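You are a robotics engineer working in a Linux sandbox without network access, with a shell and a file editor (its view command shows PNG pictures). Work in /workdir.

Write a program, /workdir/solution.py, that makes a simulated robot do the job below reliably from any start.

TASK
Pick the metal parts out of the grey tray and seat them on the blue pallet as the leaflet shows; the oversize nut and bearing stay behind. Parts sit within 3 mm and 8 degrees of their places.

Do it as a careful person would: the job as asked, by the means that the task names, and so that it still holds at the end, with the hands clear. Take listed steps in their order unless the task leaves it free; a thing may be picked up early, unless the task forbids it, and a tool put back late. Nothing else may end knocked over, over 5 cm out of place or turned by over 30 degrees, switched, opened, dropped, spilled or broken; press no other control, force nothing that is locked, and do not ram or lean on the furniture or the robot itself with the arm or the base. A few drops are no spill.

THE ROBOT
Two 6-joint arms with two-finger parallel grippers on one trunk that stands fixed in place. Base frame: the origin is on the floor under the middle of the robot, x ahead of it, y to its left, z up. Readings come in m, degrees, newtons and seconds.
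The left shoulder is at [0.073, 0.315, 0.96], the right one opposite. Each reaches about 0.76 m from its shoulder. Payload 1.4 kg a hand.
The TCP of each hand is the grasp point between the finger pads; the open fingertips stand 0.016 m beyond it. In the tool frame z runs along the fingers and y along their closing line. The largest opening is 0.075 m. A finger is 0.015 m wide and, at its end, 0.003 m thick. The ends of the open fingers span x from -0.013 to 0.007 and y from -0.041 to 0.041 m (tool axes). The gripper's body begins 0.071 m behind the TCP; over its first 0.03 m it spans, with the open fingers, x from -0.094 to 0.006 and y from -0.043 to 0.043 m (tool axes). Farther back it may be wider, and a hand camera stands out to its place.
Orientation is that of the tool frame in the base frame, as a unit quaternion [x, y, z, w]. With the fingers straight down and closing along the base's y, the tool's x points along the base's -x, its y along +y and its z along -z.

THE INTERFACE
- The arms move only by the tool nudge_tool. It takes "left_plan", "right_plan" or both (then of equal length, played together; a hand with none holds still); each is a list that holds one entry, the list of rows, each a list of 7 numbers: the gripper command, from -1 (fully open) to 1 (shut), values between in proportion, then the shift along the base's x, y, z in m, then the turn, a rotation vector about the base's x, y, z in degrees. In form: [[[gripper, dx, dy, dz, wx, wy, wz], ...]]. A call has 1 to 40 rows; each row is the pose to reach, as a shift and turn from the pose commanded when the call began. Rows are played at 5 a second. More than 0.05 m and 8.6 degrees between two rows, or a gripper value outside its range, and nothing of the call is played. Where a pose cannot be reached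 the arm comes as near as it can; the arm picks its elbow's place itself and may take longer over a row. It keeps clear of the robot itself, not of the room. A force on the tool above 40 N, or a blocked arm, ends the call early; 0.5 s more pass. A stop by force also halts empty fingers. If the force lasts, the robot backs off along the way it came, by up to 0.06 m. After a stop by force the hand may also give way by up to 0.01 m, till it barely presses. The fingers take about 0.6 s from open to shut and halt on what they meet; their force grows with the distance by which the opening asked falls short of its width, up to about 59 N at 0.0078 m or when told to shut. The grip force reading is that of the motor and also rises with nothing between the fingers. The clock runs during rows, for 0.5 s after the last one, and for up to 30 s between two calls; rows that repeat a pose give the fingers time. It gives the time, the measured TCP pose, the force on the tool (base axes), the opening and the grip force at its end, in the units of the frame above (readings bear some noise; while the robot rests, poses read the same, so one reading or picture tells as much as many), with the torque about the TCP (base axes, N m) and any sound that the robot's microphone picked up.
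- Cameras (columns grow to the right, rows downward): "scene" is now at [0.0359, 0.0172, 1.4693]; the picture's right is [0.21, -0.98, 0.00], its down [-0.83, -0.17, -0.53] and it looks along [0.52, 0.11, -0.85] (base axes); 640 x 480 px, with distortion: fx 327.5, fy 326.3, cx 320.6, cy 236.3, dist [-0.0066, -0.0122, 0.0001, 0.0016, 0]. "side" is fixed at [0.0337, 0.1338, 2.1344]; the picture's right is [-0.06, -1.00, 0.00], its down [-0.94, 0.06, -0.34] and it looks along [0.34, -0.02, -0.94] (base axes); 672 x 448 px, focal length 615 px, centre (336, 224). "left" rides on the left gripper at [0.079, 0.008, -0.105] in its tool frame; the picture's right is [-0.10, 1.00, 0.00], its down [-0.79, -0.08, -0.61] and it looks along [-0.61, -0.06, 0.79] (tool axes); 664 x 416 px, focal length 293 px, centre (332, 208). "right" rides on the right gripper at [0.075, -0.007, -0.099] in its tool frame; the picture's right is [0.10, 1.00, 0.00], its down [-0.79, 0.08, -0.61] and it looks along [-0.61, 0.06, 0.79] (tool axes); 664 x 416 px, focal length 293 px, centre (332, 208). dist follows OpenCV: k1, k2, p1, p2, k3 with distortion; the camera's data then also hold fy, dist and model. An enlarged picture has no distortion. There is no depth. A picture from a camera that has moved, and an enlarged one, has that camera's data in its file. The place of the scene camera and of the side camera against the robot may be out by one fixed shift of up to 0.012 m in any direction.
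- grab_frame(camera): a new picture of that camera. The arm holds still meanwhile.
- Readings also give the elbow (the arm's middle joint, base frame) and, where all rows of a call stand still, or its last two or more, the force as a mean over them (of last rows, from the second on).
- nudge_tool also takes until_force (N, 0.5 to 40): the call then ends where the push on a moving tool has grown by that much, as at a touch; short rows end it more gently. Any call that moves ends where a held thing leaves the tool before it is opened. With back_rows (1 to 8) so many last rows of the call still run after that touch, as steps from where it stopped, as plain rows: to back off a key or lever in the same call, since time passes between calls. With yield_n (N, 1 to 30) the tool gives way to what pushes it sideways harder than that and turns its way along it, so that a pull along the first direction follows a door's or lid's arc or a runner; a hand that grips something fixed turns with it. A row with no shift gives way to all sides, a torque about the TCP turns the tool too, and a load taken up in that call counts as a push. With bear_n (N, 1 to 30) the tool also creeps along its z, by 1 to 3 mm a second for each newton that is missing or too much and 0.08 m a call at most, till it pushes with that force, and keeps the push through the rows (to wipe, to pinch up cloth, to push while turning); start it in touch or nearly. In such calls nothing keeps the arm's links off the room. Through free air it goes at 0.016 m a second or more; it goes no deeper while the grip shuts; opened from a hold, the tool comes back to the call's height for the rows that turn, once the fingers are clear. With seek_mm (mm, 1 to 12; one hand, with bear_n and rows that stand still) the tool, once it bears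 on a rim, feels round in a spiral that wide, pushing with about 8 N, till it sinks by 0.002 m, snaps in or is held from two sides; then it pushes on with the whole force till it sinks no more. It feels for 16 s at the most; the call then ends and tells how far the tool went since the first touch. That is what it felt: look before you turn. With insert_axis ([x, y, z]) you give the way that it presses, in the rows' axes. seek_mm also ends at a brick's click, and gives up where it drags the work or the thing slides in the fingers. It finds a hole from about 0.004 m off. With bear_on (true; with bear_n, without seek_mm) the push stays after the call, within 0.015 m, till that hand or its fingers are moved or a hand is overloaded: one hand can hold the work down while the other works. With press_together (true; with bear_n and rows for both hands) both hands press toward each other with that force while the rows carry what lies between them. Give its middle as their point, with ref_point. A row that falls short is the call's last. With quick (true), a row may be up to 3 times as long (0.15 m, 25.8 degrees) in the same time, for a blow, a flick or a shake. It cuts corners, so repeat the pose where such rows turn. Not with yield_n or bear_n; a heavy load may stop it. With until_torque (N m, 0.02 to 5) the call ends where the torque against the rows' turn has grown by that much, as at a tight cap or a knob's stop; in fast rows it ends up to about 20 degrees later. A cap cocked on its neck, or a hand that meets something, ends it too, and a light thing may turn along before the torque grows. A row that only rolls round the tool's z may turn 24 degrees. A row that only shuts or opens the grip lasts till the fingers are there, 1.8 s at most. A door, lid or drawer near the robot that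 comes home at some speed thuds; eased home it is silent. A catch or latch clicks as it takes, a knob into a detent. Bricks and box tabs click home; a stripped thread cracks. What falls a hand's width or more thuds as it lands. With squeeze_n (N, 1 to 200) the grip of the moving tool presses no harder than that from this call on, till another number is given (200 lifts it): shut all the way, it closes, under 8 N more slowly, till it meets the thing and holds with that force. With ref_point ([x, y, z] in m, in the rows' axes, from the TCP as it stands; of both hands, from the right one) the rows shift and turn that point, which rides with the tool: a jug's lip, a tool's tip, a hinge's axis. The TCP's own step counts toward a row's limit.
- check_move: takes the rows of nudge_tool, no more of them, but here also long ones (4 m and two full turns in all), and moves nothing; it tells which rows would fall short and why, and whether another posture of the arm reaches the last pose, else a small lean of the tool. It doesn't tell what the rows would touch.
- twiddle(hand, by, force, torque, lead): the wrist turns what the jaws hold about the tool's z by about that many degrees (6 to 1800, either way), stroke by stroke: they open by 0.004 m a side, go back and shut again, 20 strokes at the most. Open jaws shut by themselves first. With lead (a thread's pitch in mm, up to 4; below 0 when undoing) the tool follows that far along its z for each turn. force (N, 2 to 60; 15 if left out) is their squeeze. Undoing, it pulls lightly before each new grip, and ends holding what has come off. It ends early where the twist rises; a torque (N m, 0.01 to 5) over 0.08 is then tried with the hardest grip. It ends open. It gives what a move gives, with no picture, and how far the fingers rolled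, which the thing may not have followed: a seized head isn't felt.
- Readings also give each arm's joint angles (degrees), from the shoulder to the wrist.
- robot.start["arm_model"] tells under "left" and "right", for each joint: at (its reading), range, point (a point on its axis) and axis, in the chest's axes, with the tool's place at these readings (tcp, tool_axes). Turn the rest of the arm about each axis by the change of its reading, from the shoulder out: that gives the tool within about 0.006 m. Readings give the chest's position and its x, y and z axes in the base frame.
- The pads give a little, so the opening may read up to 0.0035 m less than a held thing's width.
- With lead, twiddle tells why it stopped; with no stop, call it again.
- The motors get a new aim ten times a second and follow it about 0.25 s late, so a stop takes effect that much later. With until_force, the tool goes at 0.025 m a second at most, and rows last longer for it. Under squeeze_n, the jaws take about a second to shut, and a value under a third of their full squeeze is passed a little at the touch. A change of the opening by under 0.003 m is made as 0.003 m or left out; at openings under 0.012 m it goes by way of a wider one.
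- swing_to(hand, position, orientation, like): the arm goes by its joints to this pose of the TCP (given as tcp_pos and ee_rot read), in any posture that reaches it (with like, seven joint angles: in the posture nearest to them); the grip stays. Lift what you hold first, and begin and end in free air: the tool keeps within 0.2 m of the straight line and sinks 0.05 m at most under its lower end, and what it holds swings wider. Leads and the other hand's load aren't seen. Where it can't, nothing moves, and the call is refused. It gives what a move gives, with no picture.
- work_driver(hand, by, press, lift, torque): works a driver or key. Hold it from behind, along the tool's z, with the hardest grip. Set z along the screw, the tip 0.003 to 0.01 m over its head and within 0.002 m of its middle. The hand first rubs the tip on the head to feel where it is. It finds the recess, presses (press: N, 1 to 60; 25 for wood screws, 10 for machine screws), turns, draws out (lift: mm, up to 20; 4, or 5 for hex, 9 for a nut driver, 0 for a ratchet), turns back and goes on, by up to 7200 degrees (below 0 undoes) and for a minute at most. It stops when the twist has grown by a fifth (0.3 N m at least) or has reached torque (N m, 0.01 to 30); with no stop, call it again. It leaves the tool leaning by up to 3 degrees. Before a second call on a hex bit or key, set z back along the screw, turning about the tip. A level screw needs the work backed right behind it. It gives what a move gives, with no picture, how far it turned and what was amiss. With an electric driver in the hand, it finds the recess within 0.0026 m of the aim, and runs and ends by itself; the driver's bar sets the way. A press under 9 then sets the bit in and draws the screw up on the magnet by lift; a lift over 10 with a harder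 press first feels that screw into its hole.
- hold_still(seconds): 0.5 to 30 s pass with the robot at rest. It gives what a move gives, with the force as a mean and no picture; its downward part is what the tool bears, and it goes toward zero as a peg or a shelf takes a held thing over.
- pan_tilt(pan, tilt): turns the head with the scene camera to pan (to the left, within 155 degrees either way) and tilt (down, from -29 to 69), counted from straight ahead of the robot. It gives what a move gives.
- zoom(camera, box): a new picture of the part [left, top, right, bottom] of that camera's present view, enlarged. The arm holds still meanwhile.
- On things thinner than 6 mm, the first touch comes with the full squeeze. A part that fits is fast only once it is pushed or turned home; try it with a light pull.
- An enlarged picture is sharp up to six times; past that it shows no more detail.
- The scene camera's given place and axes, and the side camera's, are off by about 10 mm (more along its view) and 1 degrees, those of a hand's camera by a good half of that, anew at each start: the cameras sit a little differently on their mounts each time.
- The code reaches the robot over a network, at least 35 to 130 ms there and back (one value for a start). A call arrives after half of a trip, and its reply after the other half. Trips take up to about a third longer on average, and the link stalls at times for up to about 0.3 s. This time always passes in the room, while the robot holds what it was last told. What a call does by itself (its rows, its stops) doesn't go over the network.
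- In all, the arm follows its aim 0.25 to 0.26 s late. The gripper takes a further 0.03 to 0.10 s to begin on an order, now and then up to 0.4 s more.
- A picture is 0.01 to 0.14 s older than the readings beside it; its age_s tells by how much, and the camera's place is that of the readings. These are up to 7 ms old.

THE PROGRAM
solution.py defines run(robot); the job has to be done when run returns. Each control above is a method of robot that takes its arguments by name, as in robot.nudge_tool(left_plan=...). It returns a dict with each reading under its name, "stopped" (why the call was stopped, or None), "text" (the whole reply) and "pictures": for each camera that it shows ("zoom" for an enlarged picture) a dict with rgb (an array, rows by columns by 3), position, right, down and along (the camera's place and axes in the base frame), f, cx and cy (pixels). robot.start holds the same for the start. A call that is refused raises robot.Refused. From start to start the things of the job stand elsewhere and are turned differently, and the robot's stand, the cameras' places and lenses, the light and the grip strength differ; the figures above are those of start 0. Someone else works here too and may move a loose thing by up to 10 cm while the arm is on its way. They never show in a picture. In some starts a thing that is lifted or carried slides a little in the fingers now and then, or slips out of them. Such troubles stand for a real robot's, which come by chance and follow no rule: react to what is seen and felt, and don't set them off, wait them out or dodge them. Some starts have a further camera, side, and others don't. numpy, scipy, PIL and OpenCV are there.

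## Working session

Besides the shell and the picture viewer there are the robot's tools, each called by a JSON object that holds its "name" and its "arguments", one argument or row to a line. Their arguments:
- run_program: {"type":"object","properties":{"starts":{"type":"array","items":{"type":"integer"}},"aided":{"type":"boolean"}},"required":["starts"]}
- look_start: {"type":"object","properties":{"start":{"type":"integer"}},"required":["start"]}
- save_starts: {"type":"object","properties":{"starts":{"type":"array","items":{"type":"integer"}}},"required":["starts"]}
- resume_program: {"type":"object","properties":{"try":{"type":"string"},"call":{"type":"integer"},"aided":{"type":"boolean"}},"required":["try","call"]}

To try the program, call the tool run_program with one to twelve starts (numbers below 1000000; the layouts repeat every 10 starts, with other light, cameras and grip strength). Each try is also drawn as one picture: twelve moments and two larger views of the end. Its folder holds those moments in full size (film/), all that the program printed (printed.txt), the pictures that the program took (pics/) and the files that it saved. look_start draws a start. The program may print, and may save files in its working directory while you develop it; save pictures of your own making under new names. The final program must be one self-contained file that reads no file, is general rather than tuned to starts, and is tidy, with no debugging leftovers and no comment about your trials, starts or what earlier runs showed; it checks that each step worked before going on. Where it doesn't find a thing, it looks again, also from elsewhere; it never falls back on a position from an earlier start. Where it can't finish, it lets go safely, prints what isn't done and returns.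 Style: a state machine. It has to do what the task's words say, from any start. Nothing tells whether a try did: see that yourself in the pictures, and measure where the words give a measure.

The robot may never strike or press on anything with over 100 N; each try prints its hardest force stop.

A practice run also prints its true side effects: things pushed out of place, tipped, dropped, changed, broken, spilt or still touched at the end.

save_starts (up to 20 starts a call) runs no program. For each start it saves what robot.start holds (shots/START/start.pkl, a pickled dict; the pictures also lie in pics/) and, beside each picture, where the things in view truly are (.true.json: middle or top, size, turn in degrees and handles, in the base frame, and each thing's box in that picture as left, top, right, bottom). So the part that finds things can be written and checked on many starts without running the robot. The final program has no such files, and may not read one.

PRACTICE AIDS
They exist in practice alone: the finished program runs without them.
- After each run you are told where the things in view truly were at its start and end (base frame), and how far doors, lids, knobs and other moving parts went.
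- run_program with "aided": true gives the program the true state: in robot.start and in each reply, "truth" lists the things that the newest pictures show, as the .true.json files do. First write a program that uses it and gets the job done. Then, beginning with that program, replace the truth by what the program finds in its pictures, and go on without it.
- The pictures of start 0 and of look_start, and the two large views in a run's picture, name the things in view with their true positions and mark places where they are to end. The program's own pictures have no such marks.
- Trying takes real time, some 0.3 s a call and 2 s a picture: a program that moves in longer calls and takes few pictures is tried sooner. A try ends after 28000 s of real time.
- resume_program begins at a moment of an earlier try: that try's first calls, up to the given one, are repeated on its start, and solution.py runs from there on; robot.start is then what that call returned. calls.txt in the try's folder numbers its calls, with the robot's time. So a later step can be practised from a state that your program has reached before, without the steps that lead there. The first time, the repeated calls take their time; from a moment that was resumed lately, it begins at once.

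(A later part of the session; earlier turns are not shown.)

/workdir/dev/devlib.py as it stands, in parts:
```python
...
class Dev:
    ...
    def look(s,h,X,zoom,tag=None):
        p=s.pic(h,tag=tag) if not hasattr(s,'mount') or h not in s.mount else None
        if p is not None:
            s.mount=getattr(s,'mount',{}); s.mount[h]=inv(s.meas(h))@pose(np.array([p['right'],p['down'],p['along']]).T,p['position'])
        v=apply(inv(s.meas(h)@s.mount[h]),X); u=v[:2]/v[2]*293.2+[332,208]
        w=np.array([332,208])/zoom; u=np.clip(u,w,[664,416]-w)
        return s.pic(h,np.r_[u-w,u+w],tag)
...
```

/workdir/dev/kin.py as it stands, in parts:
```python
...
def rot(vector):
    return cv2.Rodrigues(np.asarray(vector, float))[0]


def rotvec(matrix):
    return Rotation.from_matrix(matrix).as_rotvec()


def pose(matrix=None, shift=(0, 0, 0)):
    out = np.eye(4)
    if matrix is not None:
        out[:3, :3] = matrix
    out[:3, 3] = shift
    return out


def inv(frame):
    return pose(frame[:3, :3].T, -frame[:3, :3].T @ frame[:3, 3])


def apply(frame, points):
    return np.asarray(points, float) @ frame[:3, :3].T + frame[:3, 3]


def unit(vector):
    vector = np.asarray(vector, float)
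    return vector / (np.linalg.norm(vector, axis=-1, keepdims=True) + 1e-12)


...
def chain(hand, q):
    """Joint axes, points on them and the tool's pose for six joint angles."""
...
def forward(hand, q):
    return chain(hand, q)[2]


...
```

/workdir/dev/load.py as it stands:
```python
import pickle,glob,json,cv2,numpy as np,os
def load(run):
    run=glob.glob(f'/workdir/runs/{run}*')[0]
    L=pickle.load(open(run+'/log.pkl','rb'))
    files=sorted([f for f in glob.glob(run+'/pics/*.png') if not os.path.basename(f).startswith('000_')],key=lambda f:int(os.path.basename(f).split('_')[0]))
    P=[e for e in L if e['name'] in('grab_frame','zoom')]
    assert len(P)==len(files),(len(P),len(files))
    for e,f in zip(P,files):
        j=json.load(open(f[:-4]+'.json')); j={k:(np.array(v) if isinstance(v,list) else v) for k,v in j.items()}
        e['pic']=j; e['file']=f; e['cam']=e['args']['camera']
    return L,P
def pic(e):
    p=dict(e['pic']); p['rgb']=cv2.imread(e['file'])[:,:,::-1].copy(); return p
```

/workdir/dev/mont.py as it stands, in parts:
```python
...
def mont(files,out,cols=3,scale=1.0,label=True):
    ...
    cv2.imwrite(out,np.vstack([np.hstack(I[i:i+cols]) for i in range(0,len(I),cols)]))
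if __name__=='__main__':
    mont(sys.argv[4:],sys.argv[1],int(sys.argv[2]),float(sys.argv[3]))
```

View /tmp/a.png

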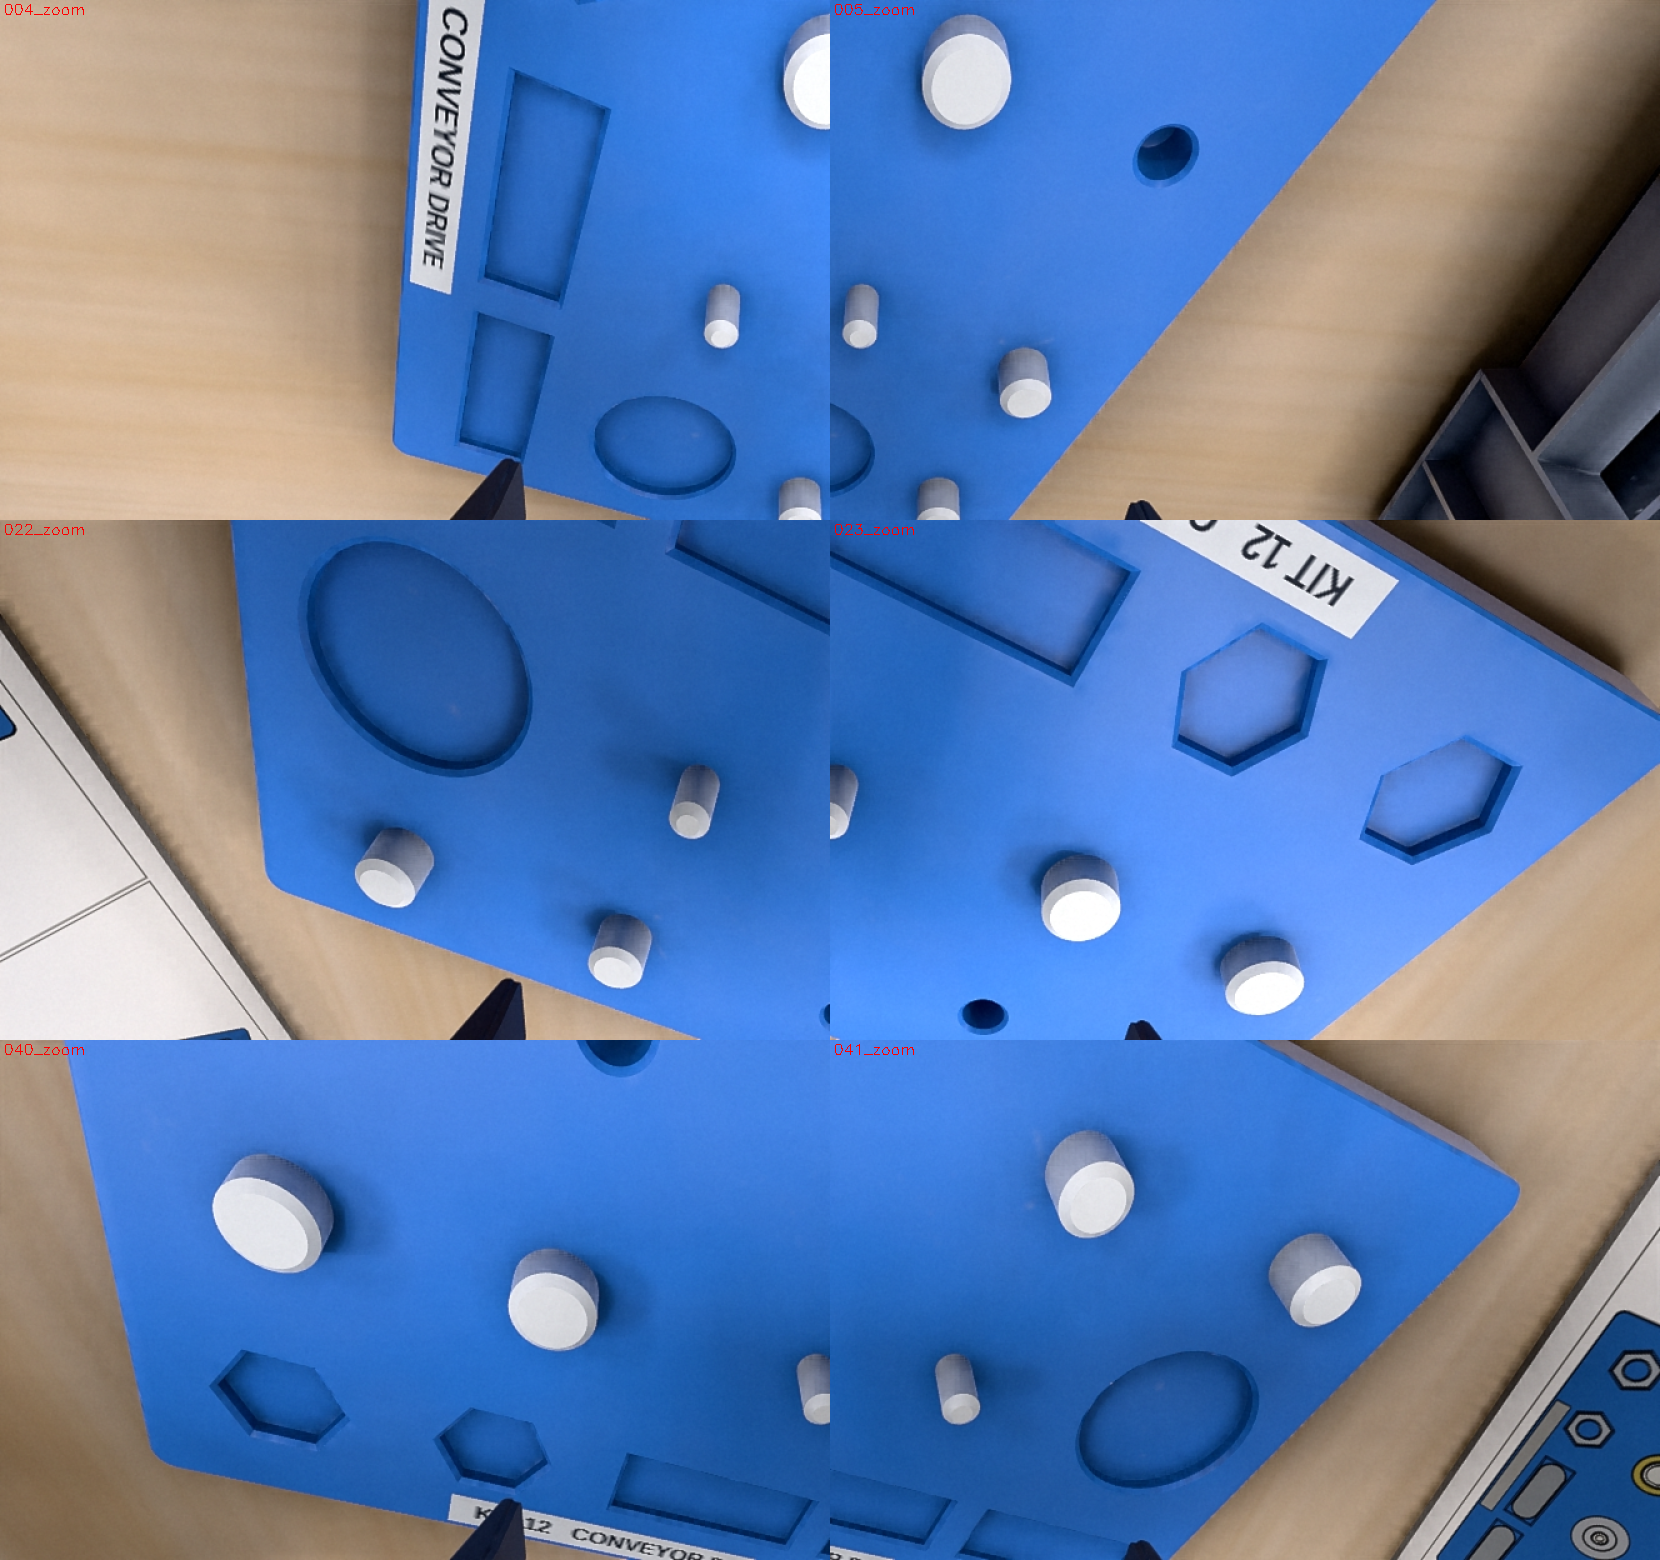

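```bash
cd /workdir/dev; cat > vis.py <<'E'

# ---------------------------------------------------------------- pictures

ANY, BRIGHT_IN, DARK_IN, BLUE_IN, BLUE_OUT, WARM_IN = range(6)


class View:
    """One picture with its lens and the camera's place as the robot gives it."""

    def __init__(self, picture):
        self.rgb = np.ascontiguousarray(picture["rgb"][:, :, :3]).astype(np.float32) / 255
        self.focal = np.array([picture["f"], picture.get("fy", picture["f"])], float)
        self.centre = np.array([picture["cx"], picture["cy"]], float)
        self.size = np.array(self.rgb.shape[1::-1])
        axes = np.array([picture["right"], picture["down"], picture["along"]], float).T
        self.frame = pose(Rotation.from_matrix(axes).as_matrix(), picture["position"])
        if picture.get("dist") is not None:
            lens = np.array([[self.focal[0], 0, self.centre[0]], [0, self.focal[1], self.centre[1]], [0, 0, 1]])
            self.rgb = cv2.undistort(self.rgb, lens, np.array(picture["dist"], float))
        self.blurred = {}

    def smooth(self, sigma):
        if sigma not in self.blurred:
            self.blurred[sigma] = cv2.GaussianBlur(self.rgb, (0, 0), sigma)
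        return self.blurred[sigma]

    def project(self, points):
        return points[..., :2] / np.maximum(points[..., 2:], 1e-3) * self.focal + self.centre

    def rays(self, pixels):
        flat = (np.asarray(pixels, float) - self.centre) / self.focal
        return np.concatenate([flat, np.ones_like(flat[..., :1])], -1)

    def holds(self, pixels, margin=0.0):
        return ((pixels >= margin) & (pixels <= self.size - 1 - margin)).all(-1)

    def sample(self, pixels, sigma=0.7):
        pixels = np.asarray(pixels, np.float32)
        return cv2.remap(self.smooth(sigma), pixels[..., 0], pixels[..., 1], cv2.INTER_LINEAR,
                         borderMode=cv2.BORDER_REPLICATE)


class Edges:
    """Sample points on a model's edges, each with the edge's run, its outer side and its look."""

    def __init__(self):
        self.groups = []

    def add(self, points, along, out, look, seen=True, weight=1.0):
        n = len(points)
        self.groups.append([np.broadcast_to(v, shape) for v, shape in (
            (points, (n, 3)), (along, (n, 3)), (out, (n, 3)), (look, n), (seen, n), (weight, n))])

    def done(self):
        self.points, self.along, self.out, self.look, self.seen, self.weight = (
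            np.concatenate(column) for column in zip(*self.groups))
        return self


def circle(radius, count):
    turn = (np.arange(count) + 0.5) * 2 * math.pi / count
    out = np.stack([np.cos(turn), np.sin(turn), 0 * turn], 1)
    return radius * out, out


def polygon(corners, spacing, margin):
    """Points along a counter-clockwise polygon, clear of its corners, and their outward normals."""
    points, outs = [], []
    corners = np.c_[corners, np.zeros(len(corners))]
    for a, b, count in zip(corners, np.roll(corners, -1, 0), spacing):
        run = unit(b - a)
        points.append(np.linspace(a + margin * run, b - margin * run, count))
        outs.append(np.tile(np.cross(run, Z), (count, 1)))
    return np.vstack(points), np.vstack(outs)


def rectangle(length, width, counts, margin):
    return polygon(np.array([[1, -1], [1, 1], [-1, 1], [-1, -1]]) * [length / 2, width / 2],
                   [counts[1], counts[0]] * 2, margin)


def hexagon(flats, count, margin):
    turn = np.arange(6) * math.pi / 3
    return polygon(np.c_[np.cos(turn), np.sin(turn)] * flats / math.sqrt(3), [count] * 6, margin)


def stadium(length, width, count):
    arc, out = circle(width / 2, 2 * count)
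    arc = arc + np.sign(out[:, :1]) * X * (length - width) / 2
    run = np.linspace(-1, 1, count)[:, None] * X * (length - width) / 2
    return (np.vstack([arc, run + Y * width / 2, run - Y * width / 2]),
            np.vstack([out, np.tile(Y, (count, 1)), np.tile(-Y, (count, 1))]))


def flanks(eye, radius, low, high, count):
    """The two outlines of an upright cylinder, seen from eye."""
    spread = math.acos(min(1.0, radius / max(math.hypot(eye[0], eye[1]), 1e-6)))
    turn = math.atan2(eye[1], eye[0]) + np.repeat([spread, -spread], count)
    out = np.stack([np.cos(turn), np.sin(turn), 0 * turn], 1)
    return radius * out + np.tile(np.linspace(low, high, count), 2)[:, None] * Z, out


def facing(points, normals, eye):
    return (unit(eye - points) * unit(normals)).sum(-1)


def behind_cylinder(points, eye, base, radius, height):
    """Which points an upright cylinder hides from eye."""
    start, run = points - base, eye - points
    rise = np.where(np.abs(run[:, 2]) < 1e-9, 1e-9, run[:, 2])
    ends = np.clip(np.sort(np.stack([-start[:, 2] / rise, (height - start[:, 2]) / rise]), 0), 0, 1)
    step = np.clip(-(start[:, :2] * run[:, :2]).sum(1) / ((run[:, :2] ** 2).sum(1) + 1e-12), *ends)
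    return (ends[1] > ends[0]) & (np.linalg.norm(start[:, :2] + step[:, None] * run[:, :2], axis=1) < radius)


def response(change, look):
    """How strongly a colour change, from the inner to the outer side, has the expected look."""
    light = change.mean(-1)
    blue = change[..., 2] - change[..., 0]
    look = look.reshape(look.shape + (1,) * (light.ndim - 1))
    return np.select([look == ANY, look == BRIGHT_IN, look == DARK_IN, look == BLUE_IN],
                     [np.sqrt((change ** 2).mean(-1)), -light, light, -0.7 * blue], 0.7 * blue)


def projected(view, frame, edges):
    """Pixels of the edge points, their outward normals in the picture, and pixels per metre."""
    points = apply(frame, edges.points)
    pixels = view.project(points)
    run = unit(view.project(points + 1e-4 * edges.along @ frame[:3, :3].T) - pixels)
    normals = run[:, ::-1] * [1, -1]
    outward = view.project(points + 1e-4 * edges.out @ frame[:3, :3].T) - pixels
    normals *= np.where((normals * outward).sum(1) < 0, -1, 1)[:, None]
    return pixels, normals, view.focal[0] / np.maximum(points[:, 2], 1e-3), points[:, 2] > 0.03


def find_edges(view, frame, edges, reach, clear):
    """Searches across each model edge, by reach (m), for the picture's edge."""
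    pixels, normals, scale, ahead = projected(view, frame, edges)
    index = np.flatnonzero(edges.seen & clear & ahead & view.holds(pixels, 4))
    if not len(index):
        return index, np.zeros((0, 2)), np.zeros((0, 2)), np.zeros(0)
    pixels, normals = pixels[index], normals[index]
    span = np.clip(reach * scale[index], 1.8, 40)
    half = int(np.ceil(span.max())) + 2
    steps = np.arange(-half, half + 1.0)
    line = pixels[:, None] + steps[:, None] * normals[:, None]
    side = (normals[:, ::-1] * [1.2, -1.2])[:, None]
    profile = sum(view.sample(line + k * side) for k in (-1, 0, 1)) / 3
    power = response(profile[:, 2:] - profile[:, :-2], edges.look[index])
    steps = steps[2:-2]
    middle = power[:, 1:-1]
    peak = (middle >= power[:, :-2]) & (middle >= power[:, 2:]) & (middle > 0)
    peak &= (np.abs(steps) <= span[:, None]) & view.holds(line[:, 2:-2], 1)
    merit = peak * np.sqrt(np.maximum(middle, 0)) * np.exp(-0.7 * (steps / span[:, None]) ** 2)
    best, rows = merit.argmax(1), np.arange(len(index))
    before, top, after = (power[rows, best + k] for k in range(3))
    offset = steps[best] + np.clip(0.5 * (after - before) / np.maximum(2 * top - before - after, 1e-6), -0.5, 0.5)
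    strength = np.clip((top - 0.015) / 0.06, 0, 1) * (merit[rows, best] > 0)
    return index, pixels + offset[:, None] * normals, normals, strength


def moved(frame, step):
    return frame @ pose(rot(step[3:]), step[:3])


def step_between(frame, other):
    change = inv(frame) @ other
    return np.r_[change[:3, 3], rotvec(change[:3, :3])]


class Fit:
    """A fitted pose (thing in camera), the share of its edges that were found, and its spread."""

    def __init__(self, frame, share=0.0, count=0, covariance=None):
        self.frame, self.share, self.count = frame, share, count
        self.covariance = np.eye(6) if covariance is None else covariance


def fit_edges(model, views, frame, spread, reaches, hidden=None, prior=None):
    """Moves a model's pose until its edges lie on those of the pictures of one camera place.

    spread: how far the pose may lie from the prior, as deviations along and about the model's axes.
    hidden: tells for points in the camera's frame whether something stands before them.
    """
    prior = frame if prior is None else prior
    stiffness = np.diag(1 / np.asarray(spread, float) ** 2)
    result = Fit(frame)
    for reach in reaches:
        edges = model.edges(inv(frame)[:3, 3])
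        clear = np.ones(len(edges.points), bool) if hidden is None else ~hidden(apply(frame, edges.points))
        found = []
        for view in sorted(views, key=lambda v: -v.focal[0]):
            index, pixels, normals, strength = find_edges(view, frame, edges, reach, clear)
            clear[index] = False
            found.append((index, view.rays(pixels)[:, :2], normals, strength, np.full(len(index), view.focal[0])))
        index, targets, normals, strength, focal = (np.concatenate(column) for column in zip(*found))
        if (strength > 0).sum() < 6:
            return Fit(frame)
        points, weight = edges.points[index], edges.weight[index]
        for _ in range(4):
            inside = apply(frame, points)
            depth = inside[:, 2]
            flat = inside[:, :2] / depth[:, None]
            miss = ((flat - targets) * normals).sum(1) * depth
            pull = np.c_[normals, -(normals * flat).sum(1)] @ frame[:3, :3]
            rows = np.c_[pull, np.cross(points, pull)]
            noise = np.hypot(0.5 * depth / focal, 0.00012)
            width = np.maximum(noise * 1.5, reach * 0.3)
            trust = strength * weight / (1 + (miss / width) ** 2) ** 2 / np.maximum(noise, reach * 0.2) ** 2 / 3
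            information = rows.T @ (rows * trust[:, None]) + stiffness
            slope = rows.T @ (trust * miss) + stiffness @ step_between(prior, frame)
            frame = moved(frame, -np.linalg.solve(information, slope))
        good = strength * (np.abs(miss) < 2.5 * noise)
        result = Fit(frame, (good * weight).sum() / weight.sum(), good.sum(), np.linalg.inv(information))
    return result
E
cat > palcal.py <<'E'
exec(open('kin.py').read()); exec(open('vis.py').read())
from load import *
from scipy.optimize import least_squares
np.set_printoptions(precision=2,suppress=True,linewidth=170)
G=dict(ch=1.2,lx=0,ly=-77,ll=110,lw=11,lz=0.2,pc=1.8,pcz=1.8,kc=1.2,
 c1x=-96,c2x=-40,cy=-2,cr=9.5,chh=12,b1x=30,b2x=92,by=54,br=7.5,bh=17,px=26,py=-2,pr=4.6,ph=18,
 s1x=-96,s2x=-40,sy=54,sr=6.4,ox=92,oy=4,orr=24,od=5,n1x=-98,n2x=-46,ny=-54,nf=25,nd=4,k1x=18,k2x=88,ky=-53,kl=57,kw=21,kd=4)
class Pal:
    def __init__(s,G): s.g={k:v/1000 for k,v in G.items()}
    def edges(s,eye):
        g=s.g; E=Edges()
        p,o=rectangle(.26,.172,(40,26),.008); top=facing(p,o+Z,eye)<0
        E.add(np.where(top[:,None],p-o*g['ch'],p-Z*g['ch']),np.cross(Z,o),o,BLUE_IN,facing(p,o,eye)<0.0)
        p,o=rectangle(g['ll'],g['lw'],(20,3),.002); E.add(p+[g['lx'],g['ly'],g['lz']],np.cross(Z,o),o,BLUE_OUT)
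        pins=[(g['c1x'],g['cy'],g['cr'],g['chh']),(g['c2x'],g['cy'],g['cr'],g['chh']),(g['b1x'],g['by'],g['br'],g['bh']),(g['b2x'],g['by'],g['br'],g['bh']),(g['px'],g['py'],g['pr'],g['ph'])]
        for x,y,r,h in pins:
            b=np.array([x,y,0]); e=eye-b; p,o=circle(r,24); t=np.cross(Z,o)
            E.add(p+b,t,o,BLUE_OUT,facing(p,o,e)>0.1)
            cone=facing(p+Z*h,o*g['pcz']+Z*g['pc'],e)
            E.add(p+b+Z*(h-g['pcz']),t,o,BLUE_OUT,(facing(p,o,e)<0)&(cone>0.05))
            E.add(p+b+Z*h-o*g['pc'],t,o,BLUE_OUT,cone<-0.05)
            E.add(p+b+Z*h-o*g['pc'],t,o,BRIGHT_IN,(cone>0.5))
            E.add(p+b+Z*(h-g['pcz']),t,o,BRIGHT_IN,(facing(p,o,e)>0.3))
            p,o=flanks(e,r,.002,h-.003,5); E.add(p+b,Z,o,BLUE_OUT,np.hypot(*e[:2])>.05)
        for (p,o),x,y,d in [(circle(g['sr'],20),g['s1x'],g['sy'],0),(circle(g['sr'],20),g['s2x'],g['sy'],0),(circle(g['orr'],48),g['ox'],g['oy'],g['od']),
            (hexagon(g['nf'],4,.002),g['n1x'],g['ny'],g['nd']),(hexagon(g['nf'],4,.002),g['n2x'],g['ny'],g['nd']),
            (rectangle(g['kl'],g['kw'],(12,5),.003),g['k1x'],g['ky'],g['kd']),(rectangle(g['kl'],g['kw'],(12,5),.003),g['k2x'],g['ky'],g['kd'])]:
            p=p+[x,y,0]; t=np.cross(Z,o); f=facing(p,-o,eye)
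            E.add(p-Z*g['kc'],t,o,DARK_IN,(f>0.3)|((d==0)&(facing(p,Z-o,eye)>.1)))
            if d: E.add(p-Z*d,t,o,BRIGHT_IN,f>0.3)
        E.done()
        for x,y,r,h in pins: E.seen=E.seen&~behind_cylinder(E.points,eye,np.array([x,y,0]),r-.0021,h-.0001)
        return E
def draw(view,frame,model,hidden=None,scale=1):
    im=cv2.resize((view.rgb[:,:,::-1]*255).astype('u1'),None,fx=scale,fy=scale); E=model.edges(inv(frame)[:3,3]); P=apply(frame,E.points); ok=E.seen&(P[:,2]>0.03)
    if hidden is not None: ok=ok&~hidden(P)
    for u in view.project(P[ok]):
        if abs(u).max()<5000: cv2.circle(im,tuple(int(x) for x in ((u+.5)*scale-.5)*8),6,(0,0,255),-1,cv2.LINE_AA,3)
    return im
if __name__=='__main__':
    from mont import mont
    W=pose(rot(np.radians(-18)*Z),[0.451,-0.28,0.765])
    sets=[]
    for r,n in(('006',3),('005',2)):
        L,P=load(r); P=[e for e in P if e['tag']=='pal']
        for i in range(0,len(P),n): sets.append(dict(e=P[i],views=[View(pic(e)) for e in P[i:i+n]]))
    m=Pal(G); ims=[]
    def hid(P): return (P[:,1]/P[:,2]>-0.15)&(abs(P[:,0]/P[:,2])>0.2)|(P[:,1]/P[:,2]>0.45)
    for s in sets:
        F0=inv(s['views'][0].frame)@W; best=None
        for dx in(0,-.015,.015):
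          for dy in(0,-.015,.015):
            F=F0.copy(); F[:3,3]+=[dx,dy,0]
            f=fit_edges(m,s['views'][:1],F,[.02]*3+[.08]*3,[.012,.012,.008,.006,.004,.003,.002,.001],hid)
            if best is None or f.count>best.count: best=f
        f=fit_edges(m,s['views'],best.frame,[.02]*3+[.08]*3,[.002,.001,.001],hid); s['F']=f.frame
        st=step_between(s['views'][0].frame,W@inv(f.frame)); print(round(f.share,2),int(f.count),st[:3]*1000,np.degrees(st[3:]))
    keys=list(G)
    for it in range(4):
        m=Pal(G); obs=[]
        for k,s in enumerate(sets):
            E=m.edges(inv(s['F'])[:3,3]); clear=~hid(apply(s['F'],E.points))
            for v in sorted(s['views'],key=lambda v:-v.focal[0]):
                i,px,n,w=find_edges(v,s['F'],E,[.0015,.001,.0008,.0006][it],clear); clear[i]=False
                obs.append((k,i,v.rays(px)[:,:2],n,w*v.focal[0]))
        def geo(x):
            mm=Pal(dict(zip(keys,x))); return [mm.edges(inv(s['F'])[:3,3]).points for s in sets]
        x0=np.array([G[k] for k in keys],float); P0=geo(x0); dP=[]
        for j in range(len(keys)):
            x=x0.copy(); x[j]+=.01; dP.append([np.where(abs(a-b)<5e-5,(a-b)/.01,0) for a,b in zip(geo(x),P0)])
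        dP=[np.array([d[k] for d in dP]) for k in range(len(sets))]
        def res(x):
            out=[(x[:len(keys)]-x0)*.3]
            for k,i,t,n,w in obs:
                p=P0[k][i]+np.tensordot(x[:len(keys)]-x0,dP[k][:,i],1)
                p=apply(moved(sets[k]['F'],x[len(keys)+6*k:][:6]/1000),p); out.append(((p[:,:2]/p[:,2:]-t)*n).sum(1)*w)
            return np.concatenate(out)
        r=least_squares(res,np.r_[x0,np.zeros(6*len(sets))],loss='cauchy',f_scale=.4,max_nfev=12)
        G=dict(zip(keys,r.x))
        for k,s in enumerate(sets): s['F']=moved(s['F'],r.x[len(keys)+6*k:][:6]/1000)
        print('median',np.median(abs(r.fun[r.fun!=0])))
    print({k:round(float(v),2) for k,v in G.items()})
    pickle.dump((G,[(s['e'],s['F'],s['views'][0].frame) for s in sets]),open('palcal.pkl','wb'))
    mont([draw(sets[k]['views'][j],sets[k]['F'],Pal(G),hid) for k,j in((0,0),(4,1),(4,2),(8,1))],'/tmp/a.png',2,1)
E
time python3 palcal.py
```

```text
0.56 213 [  3.24 -10.45  10.51] [-5.91 -1.51  0.55]
0.25 127 [ 12.27 -19.47 -38.48] [-4.57  0.92  2.  ]
0.59 201 [11.29 -9.82 14.96] [-4.26 -4.25 -0.89]
0.55 196 [12.22 -2.1  11.46] [-2.24 -5.16 -1.59]
0.57 235 [ 7.75  8.28 10.47] [ 2.01 -3.92 -3.42]
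0.65 239 [8.88 9.65 9.98] [ 2.29 -4.62 -2.03]
0.57 173 [ -6.62 -14.06  16.22] [-5.43  2.03  2.07]
0.57 227 [-11.65  -0.63  13.72] [-2.24  4.16  2.66]
0.57 271 [-6.94  6.15 10.53] [0.92 3.18 5.23]
0.57 244 [-8.19 10.73 11.2 ] [1.97 4.07 3.74]
0.66 276 [  2.35 -13.16  14.03] [-5.86 -1.39  0.6 ]
0.63 183 [ 2.58 -5.19  7.76] [-5.31 -1.46  0.53]
0.65 251 [ 8.53 -8.65  9.22] [-3.58 -4.16 -2.14]
0.67 298 [-6.61 -6.13 12.17] [-3.52  2.79  3.3 ]
0.65 192 [10.5   5.6  10.42] [ 1.13 -5.03 -2.14]
0.59 245 [-10.5    5.77  10.9 ] [0.11 4.32 4.21]
0.57 182 [  1.77 -12.74  13.43] [-5.8  -1.25  0.76]
0.55 148 [-3.43 -5.64  5.41] [-5.3   0.06  0.82]
0.61 236 [ -7.64 -22.52  21.44] [-7.38  0.9   0.73]
median 0.30483219815301416
median 0.1264117132684825
median 0.09061524324743063
median 0.08794819790784376
{'ch': 0.86, 'lx': 0.11, 'ly': -78.02, 'll': 110.43, 'lw': 11.19, 'lz': 0.08, 'pc': 2.06, 'pcz': 1.95, 'kc': 1.38, 'c1x': -95.95, 'c2x': -39.94, 'cy': -0.0, 'cr': 9.58, 'chh': 11.97, 'b1x': 30.06, 'b2x': 92.07, 'by': 54.03, 'br': 7.58, 'bh': 15.96, 'px': 26.04, 'py': 0.0, 'pr': 4.68, 'ph': 17.96, 's1x': -96.0, 's2x': -39.97, 'sy': 54.0, 'sr': 6.47, 'ox': 92.09, 'oy': 2.02, 'orr': 24.05, 'od': 5.08, 'n1x': -97.98, 'n2x': -45.94, 'ny': -54.03, 'nf': 25.15, 'nd': 5.11, 'k1x': 18.16, 'k2x': 88.2, 'ky': -54.01, 'kl': 57.19, 'kw': 21.18, 'kd': 4.12}
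real	2m26.639s
user	2m34.340s
sys	0m1.084s
```

View /tmp/a.png

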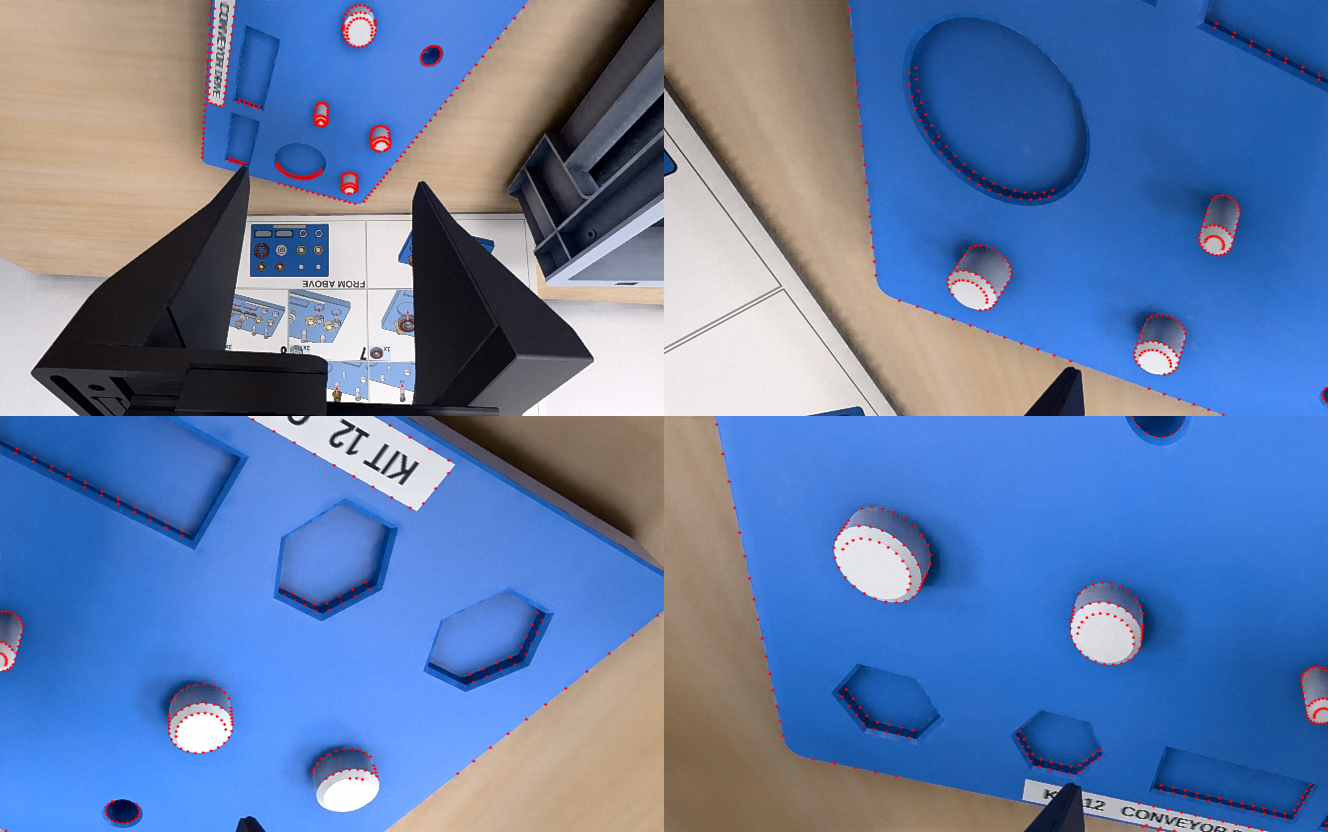

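```bash
cd /workdir/dev; cat > kincal.py <<'E'
exec(open('kin.py').read()); exec(open('vis.py').read())
import pickle
from scipy.optimize import least_squares
np.set_printoptions(precision=2,suppress=True,linewidth=170)
G,S=pickle.load(open('palcal.pkl','rb'))
S=[s for i,s in enumerate(S) if i!=1]
h='right'; D=[]
for e,F,C in S:
    q=np.radians(np.delete(e['last'][h+'_joint angles'],2)); D.append((q,F,C))
M=inv(forward(h,D[0][0]))@D[0][2]
def grav(q):
    ax,pt,T=chain(h,q)
    masses=[(1.47,(pt[1]+pt[2])/2,1),(0.98,(pt[2]+pt[3])/2,2),(.47,(pt[3]+pt[4])/2,3),(.4,apply(T,[-.044,0,-.15]),4),(.7,apply(T,[-.04,0,-.09]),5)]
    return np.array([sum(np.cross(c-pt[j],[0,0,-9.81*m])@ax[j] for m,c,l in masses if l>=j) for j in range(6)])
for mode in range(3):
    def res(x,show=False):
        out=[x[:6]/.05*.3,x[6:9]/.006*.3,x[9:12]/.01*.3,x[15:]/.03*.3]
        W=pose(rot((np.radians(-18)+x[14])*Z),[0.451+x[12],-0.28+x[13],0.765]); out.append(x[12:15]/[.0005,.0005,.008]*.3)
        for q,F,C in D:
            g=grav(q); dq=x[:6].copy()
            if mode>=1: dq+=x[15:21]*g
            if mode>=2: dq+=x[21:27]*np.tanh(g/.05)
            st=step_between(W@inv(F),moved(forward(h,q+dq)@M,x[6:12]))
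            out.append(np.r_[st[:3]*1000,np.degrees(st[3:])*3])
            if show: print(np.degrees(q),g,'|',st[:3]*1000,np.degrees(st[3:]))
        return np.concatenate(out)
    r=least_squares(res,np.zeros(27),x_scale=.01); x=r.x
    print('mode',mode,'rms',np.sqrt(np.mean(r.fun**2)),'off',np.degrees(x[:6]),'mount',x[6:9]*1000,np.degrees(x[9:12]),'comp',np.degrees(x[15:21]),'lash',np.degrees(x[21:27]))
    if mode==2: res(x,True)
E
python3 kincal.py
```

```text
mode 0 rms 1.081299633310658 off [ 0.38 -2.09  2.56 -6.06  0.57  0.92] mount [-2.3  -0.79 11.71] [-0.17  0.01  0.1 ] comp [-0. -0. -0. -0. -0.  0.] lash [ 0.  0.  0. -0. -0.  0.]
mode 1 rms 0.9356256308235598 off [ 0.39 -5.04  5.1  -5.68  0.58  0.96] mount [-2.31 -2.74 14.12] [-0.2  0.   0.1] comp [ 0.    0.23 -0.43  1.01  1.77 -0.11] lash [-0. -0. -0. -0.  0.  0.]
mode 2 rms 0.9324425186977539 off [ 0.39 -3.7   3.67 -5.71  0.58  0.96] mount [-2.3  -2.78 14.13] [-0.18  0.01  0.1 ] comp [-0.    0.23 -0.41  1.35  1.15 -0.09] lash [-0.   -1.33  1.32 -0.14  0.09 -1.83]
[ 2.8 23.8 95.7 49.6 90.4  2.9] [ 0.    8.61  5.17  0.27 -0.   -0.  ] | [ 0.21 -0.29 -0.27] [-0.23 -0.01 -0.04]
[ 10.3  49.5  58.9  78.7  95.  -33.6] [ 0.   11.34  4.87 -0.21 -0.07  0.  ] | [-2.49  2.1   0.48] [0.26 0.34 0.03]
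[ 18.9  39.   84.1  62.7 103.4 -69.7] [ 0.   10.    4.65 -0.16 -0.16 -0.  ] | [-0.33 -2.63 -1.  ] [-0.2   0.14 -0.1 ]
[ -0.1  30.5  91.6  58.   75.4 -89.6] [ 0.    9.15  4.84 -0.    0.12 -0.  ] | [ 0.57  0.08 -0.43] [ 0.02 -0.24  0.07]
[  9.7  28.4  95.7  56.5  89.3 -99.7] [ 0.    8.81  4.77 -0.01 -0.02 -0.  ] | [ 0.74 -0.36 -0.43] [-0.01 -0.09 -0.19]
[-5.5 50.2 60.7 77.8 84.  38.5] [ 0.   11.34  4.8  -0.26  0.08  0.  ] | [2.25 2.02 0.9 ] [ 0.23 -0.32  0.08]
[-13.7  36.   89.2  59.   75.9  75.2] [ 0.    9.63  4.63 -0.12  0.17  0.  ] | [ 0.33 -2.02 -0.76] [-0.17 -0.25  0.19]
[  5.8  30.8  91.   60.  104.5  95.9] [ 0.    9.16  4.8  -0.05 -0.12  0.  ] | [-1.27  0.25  0.45] [-0.01  0.19 -0.03]
[ -2.7  26.7  93.8  59.9  90.5 106.5] [ 0.    8.7   4.88 -0.    0.02  0.  ] | [-0.67  0.03  0.47] [ 0.05 -0.    0.3 ]
[ 2.7 27.7 82.  69.9 90.2  2.5] [ 0.    9.01  5.05 -0.02 -0.    0.  ] | [ 0.62 -0.79 -0.18] [-0.14  0.04 -0.04]
[ 2.7 19.8 98.8 42.  90.5  2.6] [ 0.    8.3   5.42  0.49 -0.   -0.  ] | [-0.07 -0.94 -0.53] [-0.13 -0.    0.05]
[  7.7  33.2  78.2  68.   89.6 -51.7] [ 0.    9.71  5.05 -0.   -0.02  0.  ] | [-0.76  0.23 -0.04] [-0.03  0.03 -0.16]
[-2.3 33.4 79.  68.  89.8 56.9] [ 0.    9.7   5.01 -0.03  0.03  0.  ] | [-0.02  0.41  0.25] [-0.18 -0.07  0.21]
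[  4.7  31.6  91.4  58.   89.9 -84.6] [ 0.    9.24  4.78 -0.03 -0.03 -0.  ] | [ 0.4  -0.08  0.91] [-0.2   0.04 -0.19]
[ 0.7 31.  92.4 57.1 89.9 90.5] [ 0.    9.17  4.79 -0.01  0.03  0.  ] | [-0.53 -0.67 -0.48] [-0.04  0.06  0.07]
[ 2.5 41.1 81.3 57.8 90.   3. ] [ 0.   10.39  4.8  -0.03  0.    0.  ] | [0.49 0.48 0.7 ] [ 0.23  0.1  -0.2 ]
[ 2.4 37.8 88.5 34.9 90.4  2.8] [ 0.   10.4   5.18  0.48 -0.   -0.  ] | [0.01 0.8  0.37] [0.24 0.1  0.07]
[ 2.5 44.7 70.2 84.3 89.3  2.6] [ 0.   10.45  4.46 -0.54  0.01  0.  ] | [ 0.53  1.37 -0.36] [ 0.32 -0.05 -0.12]
```

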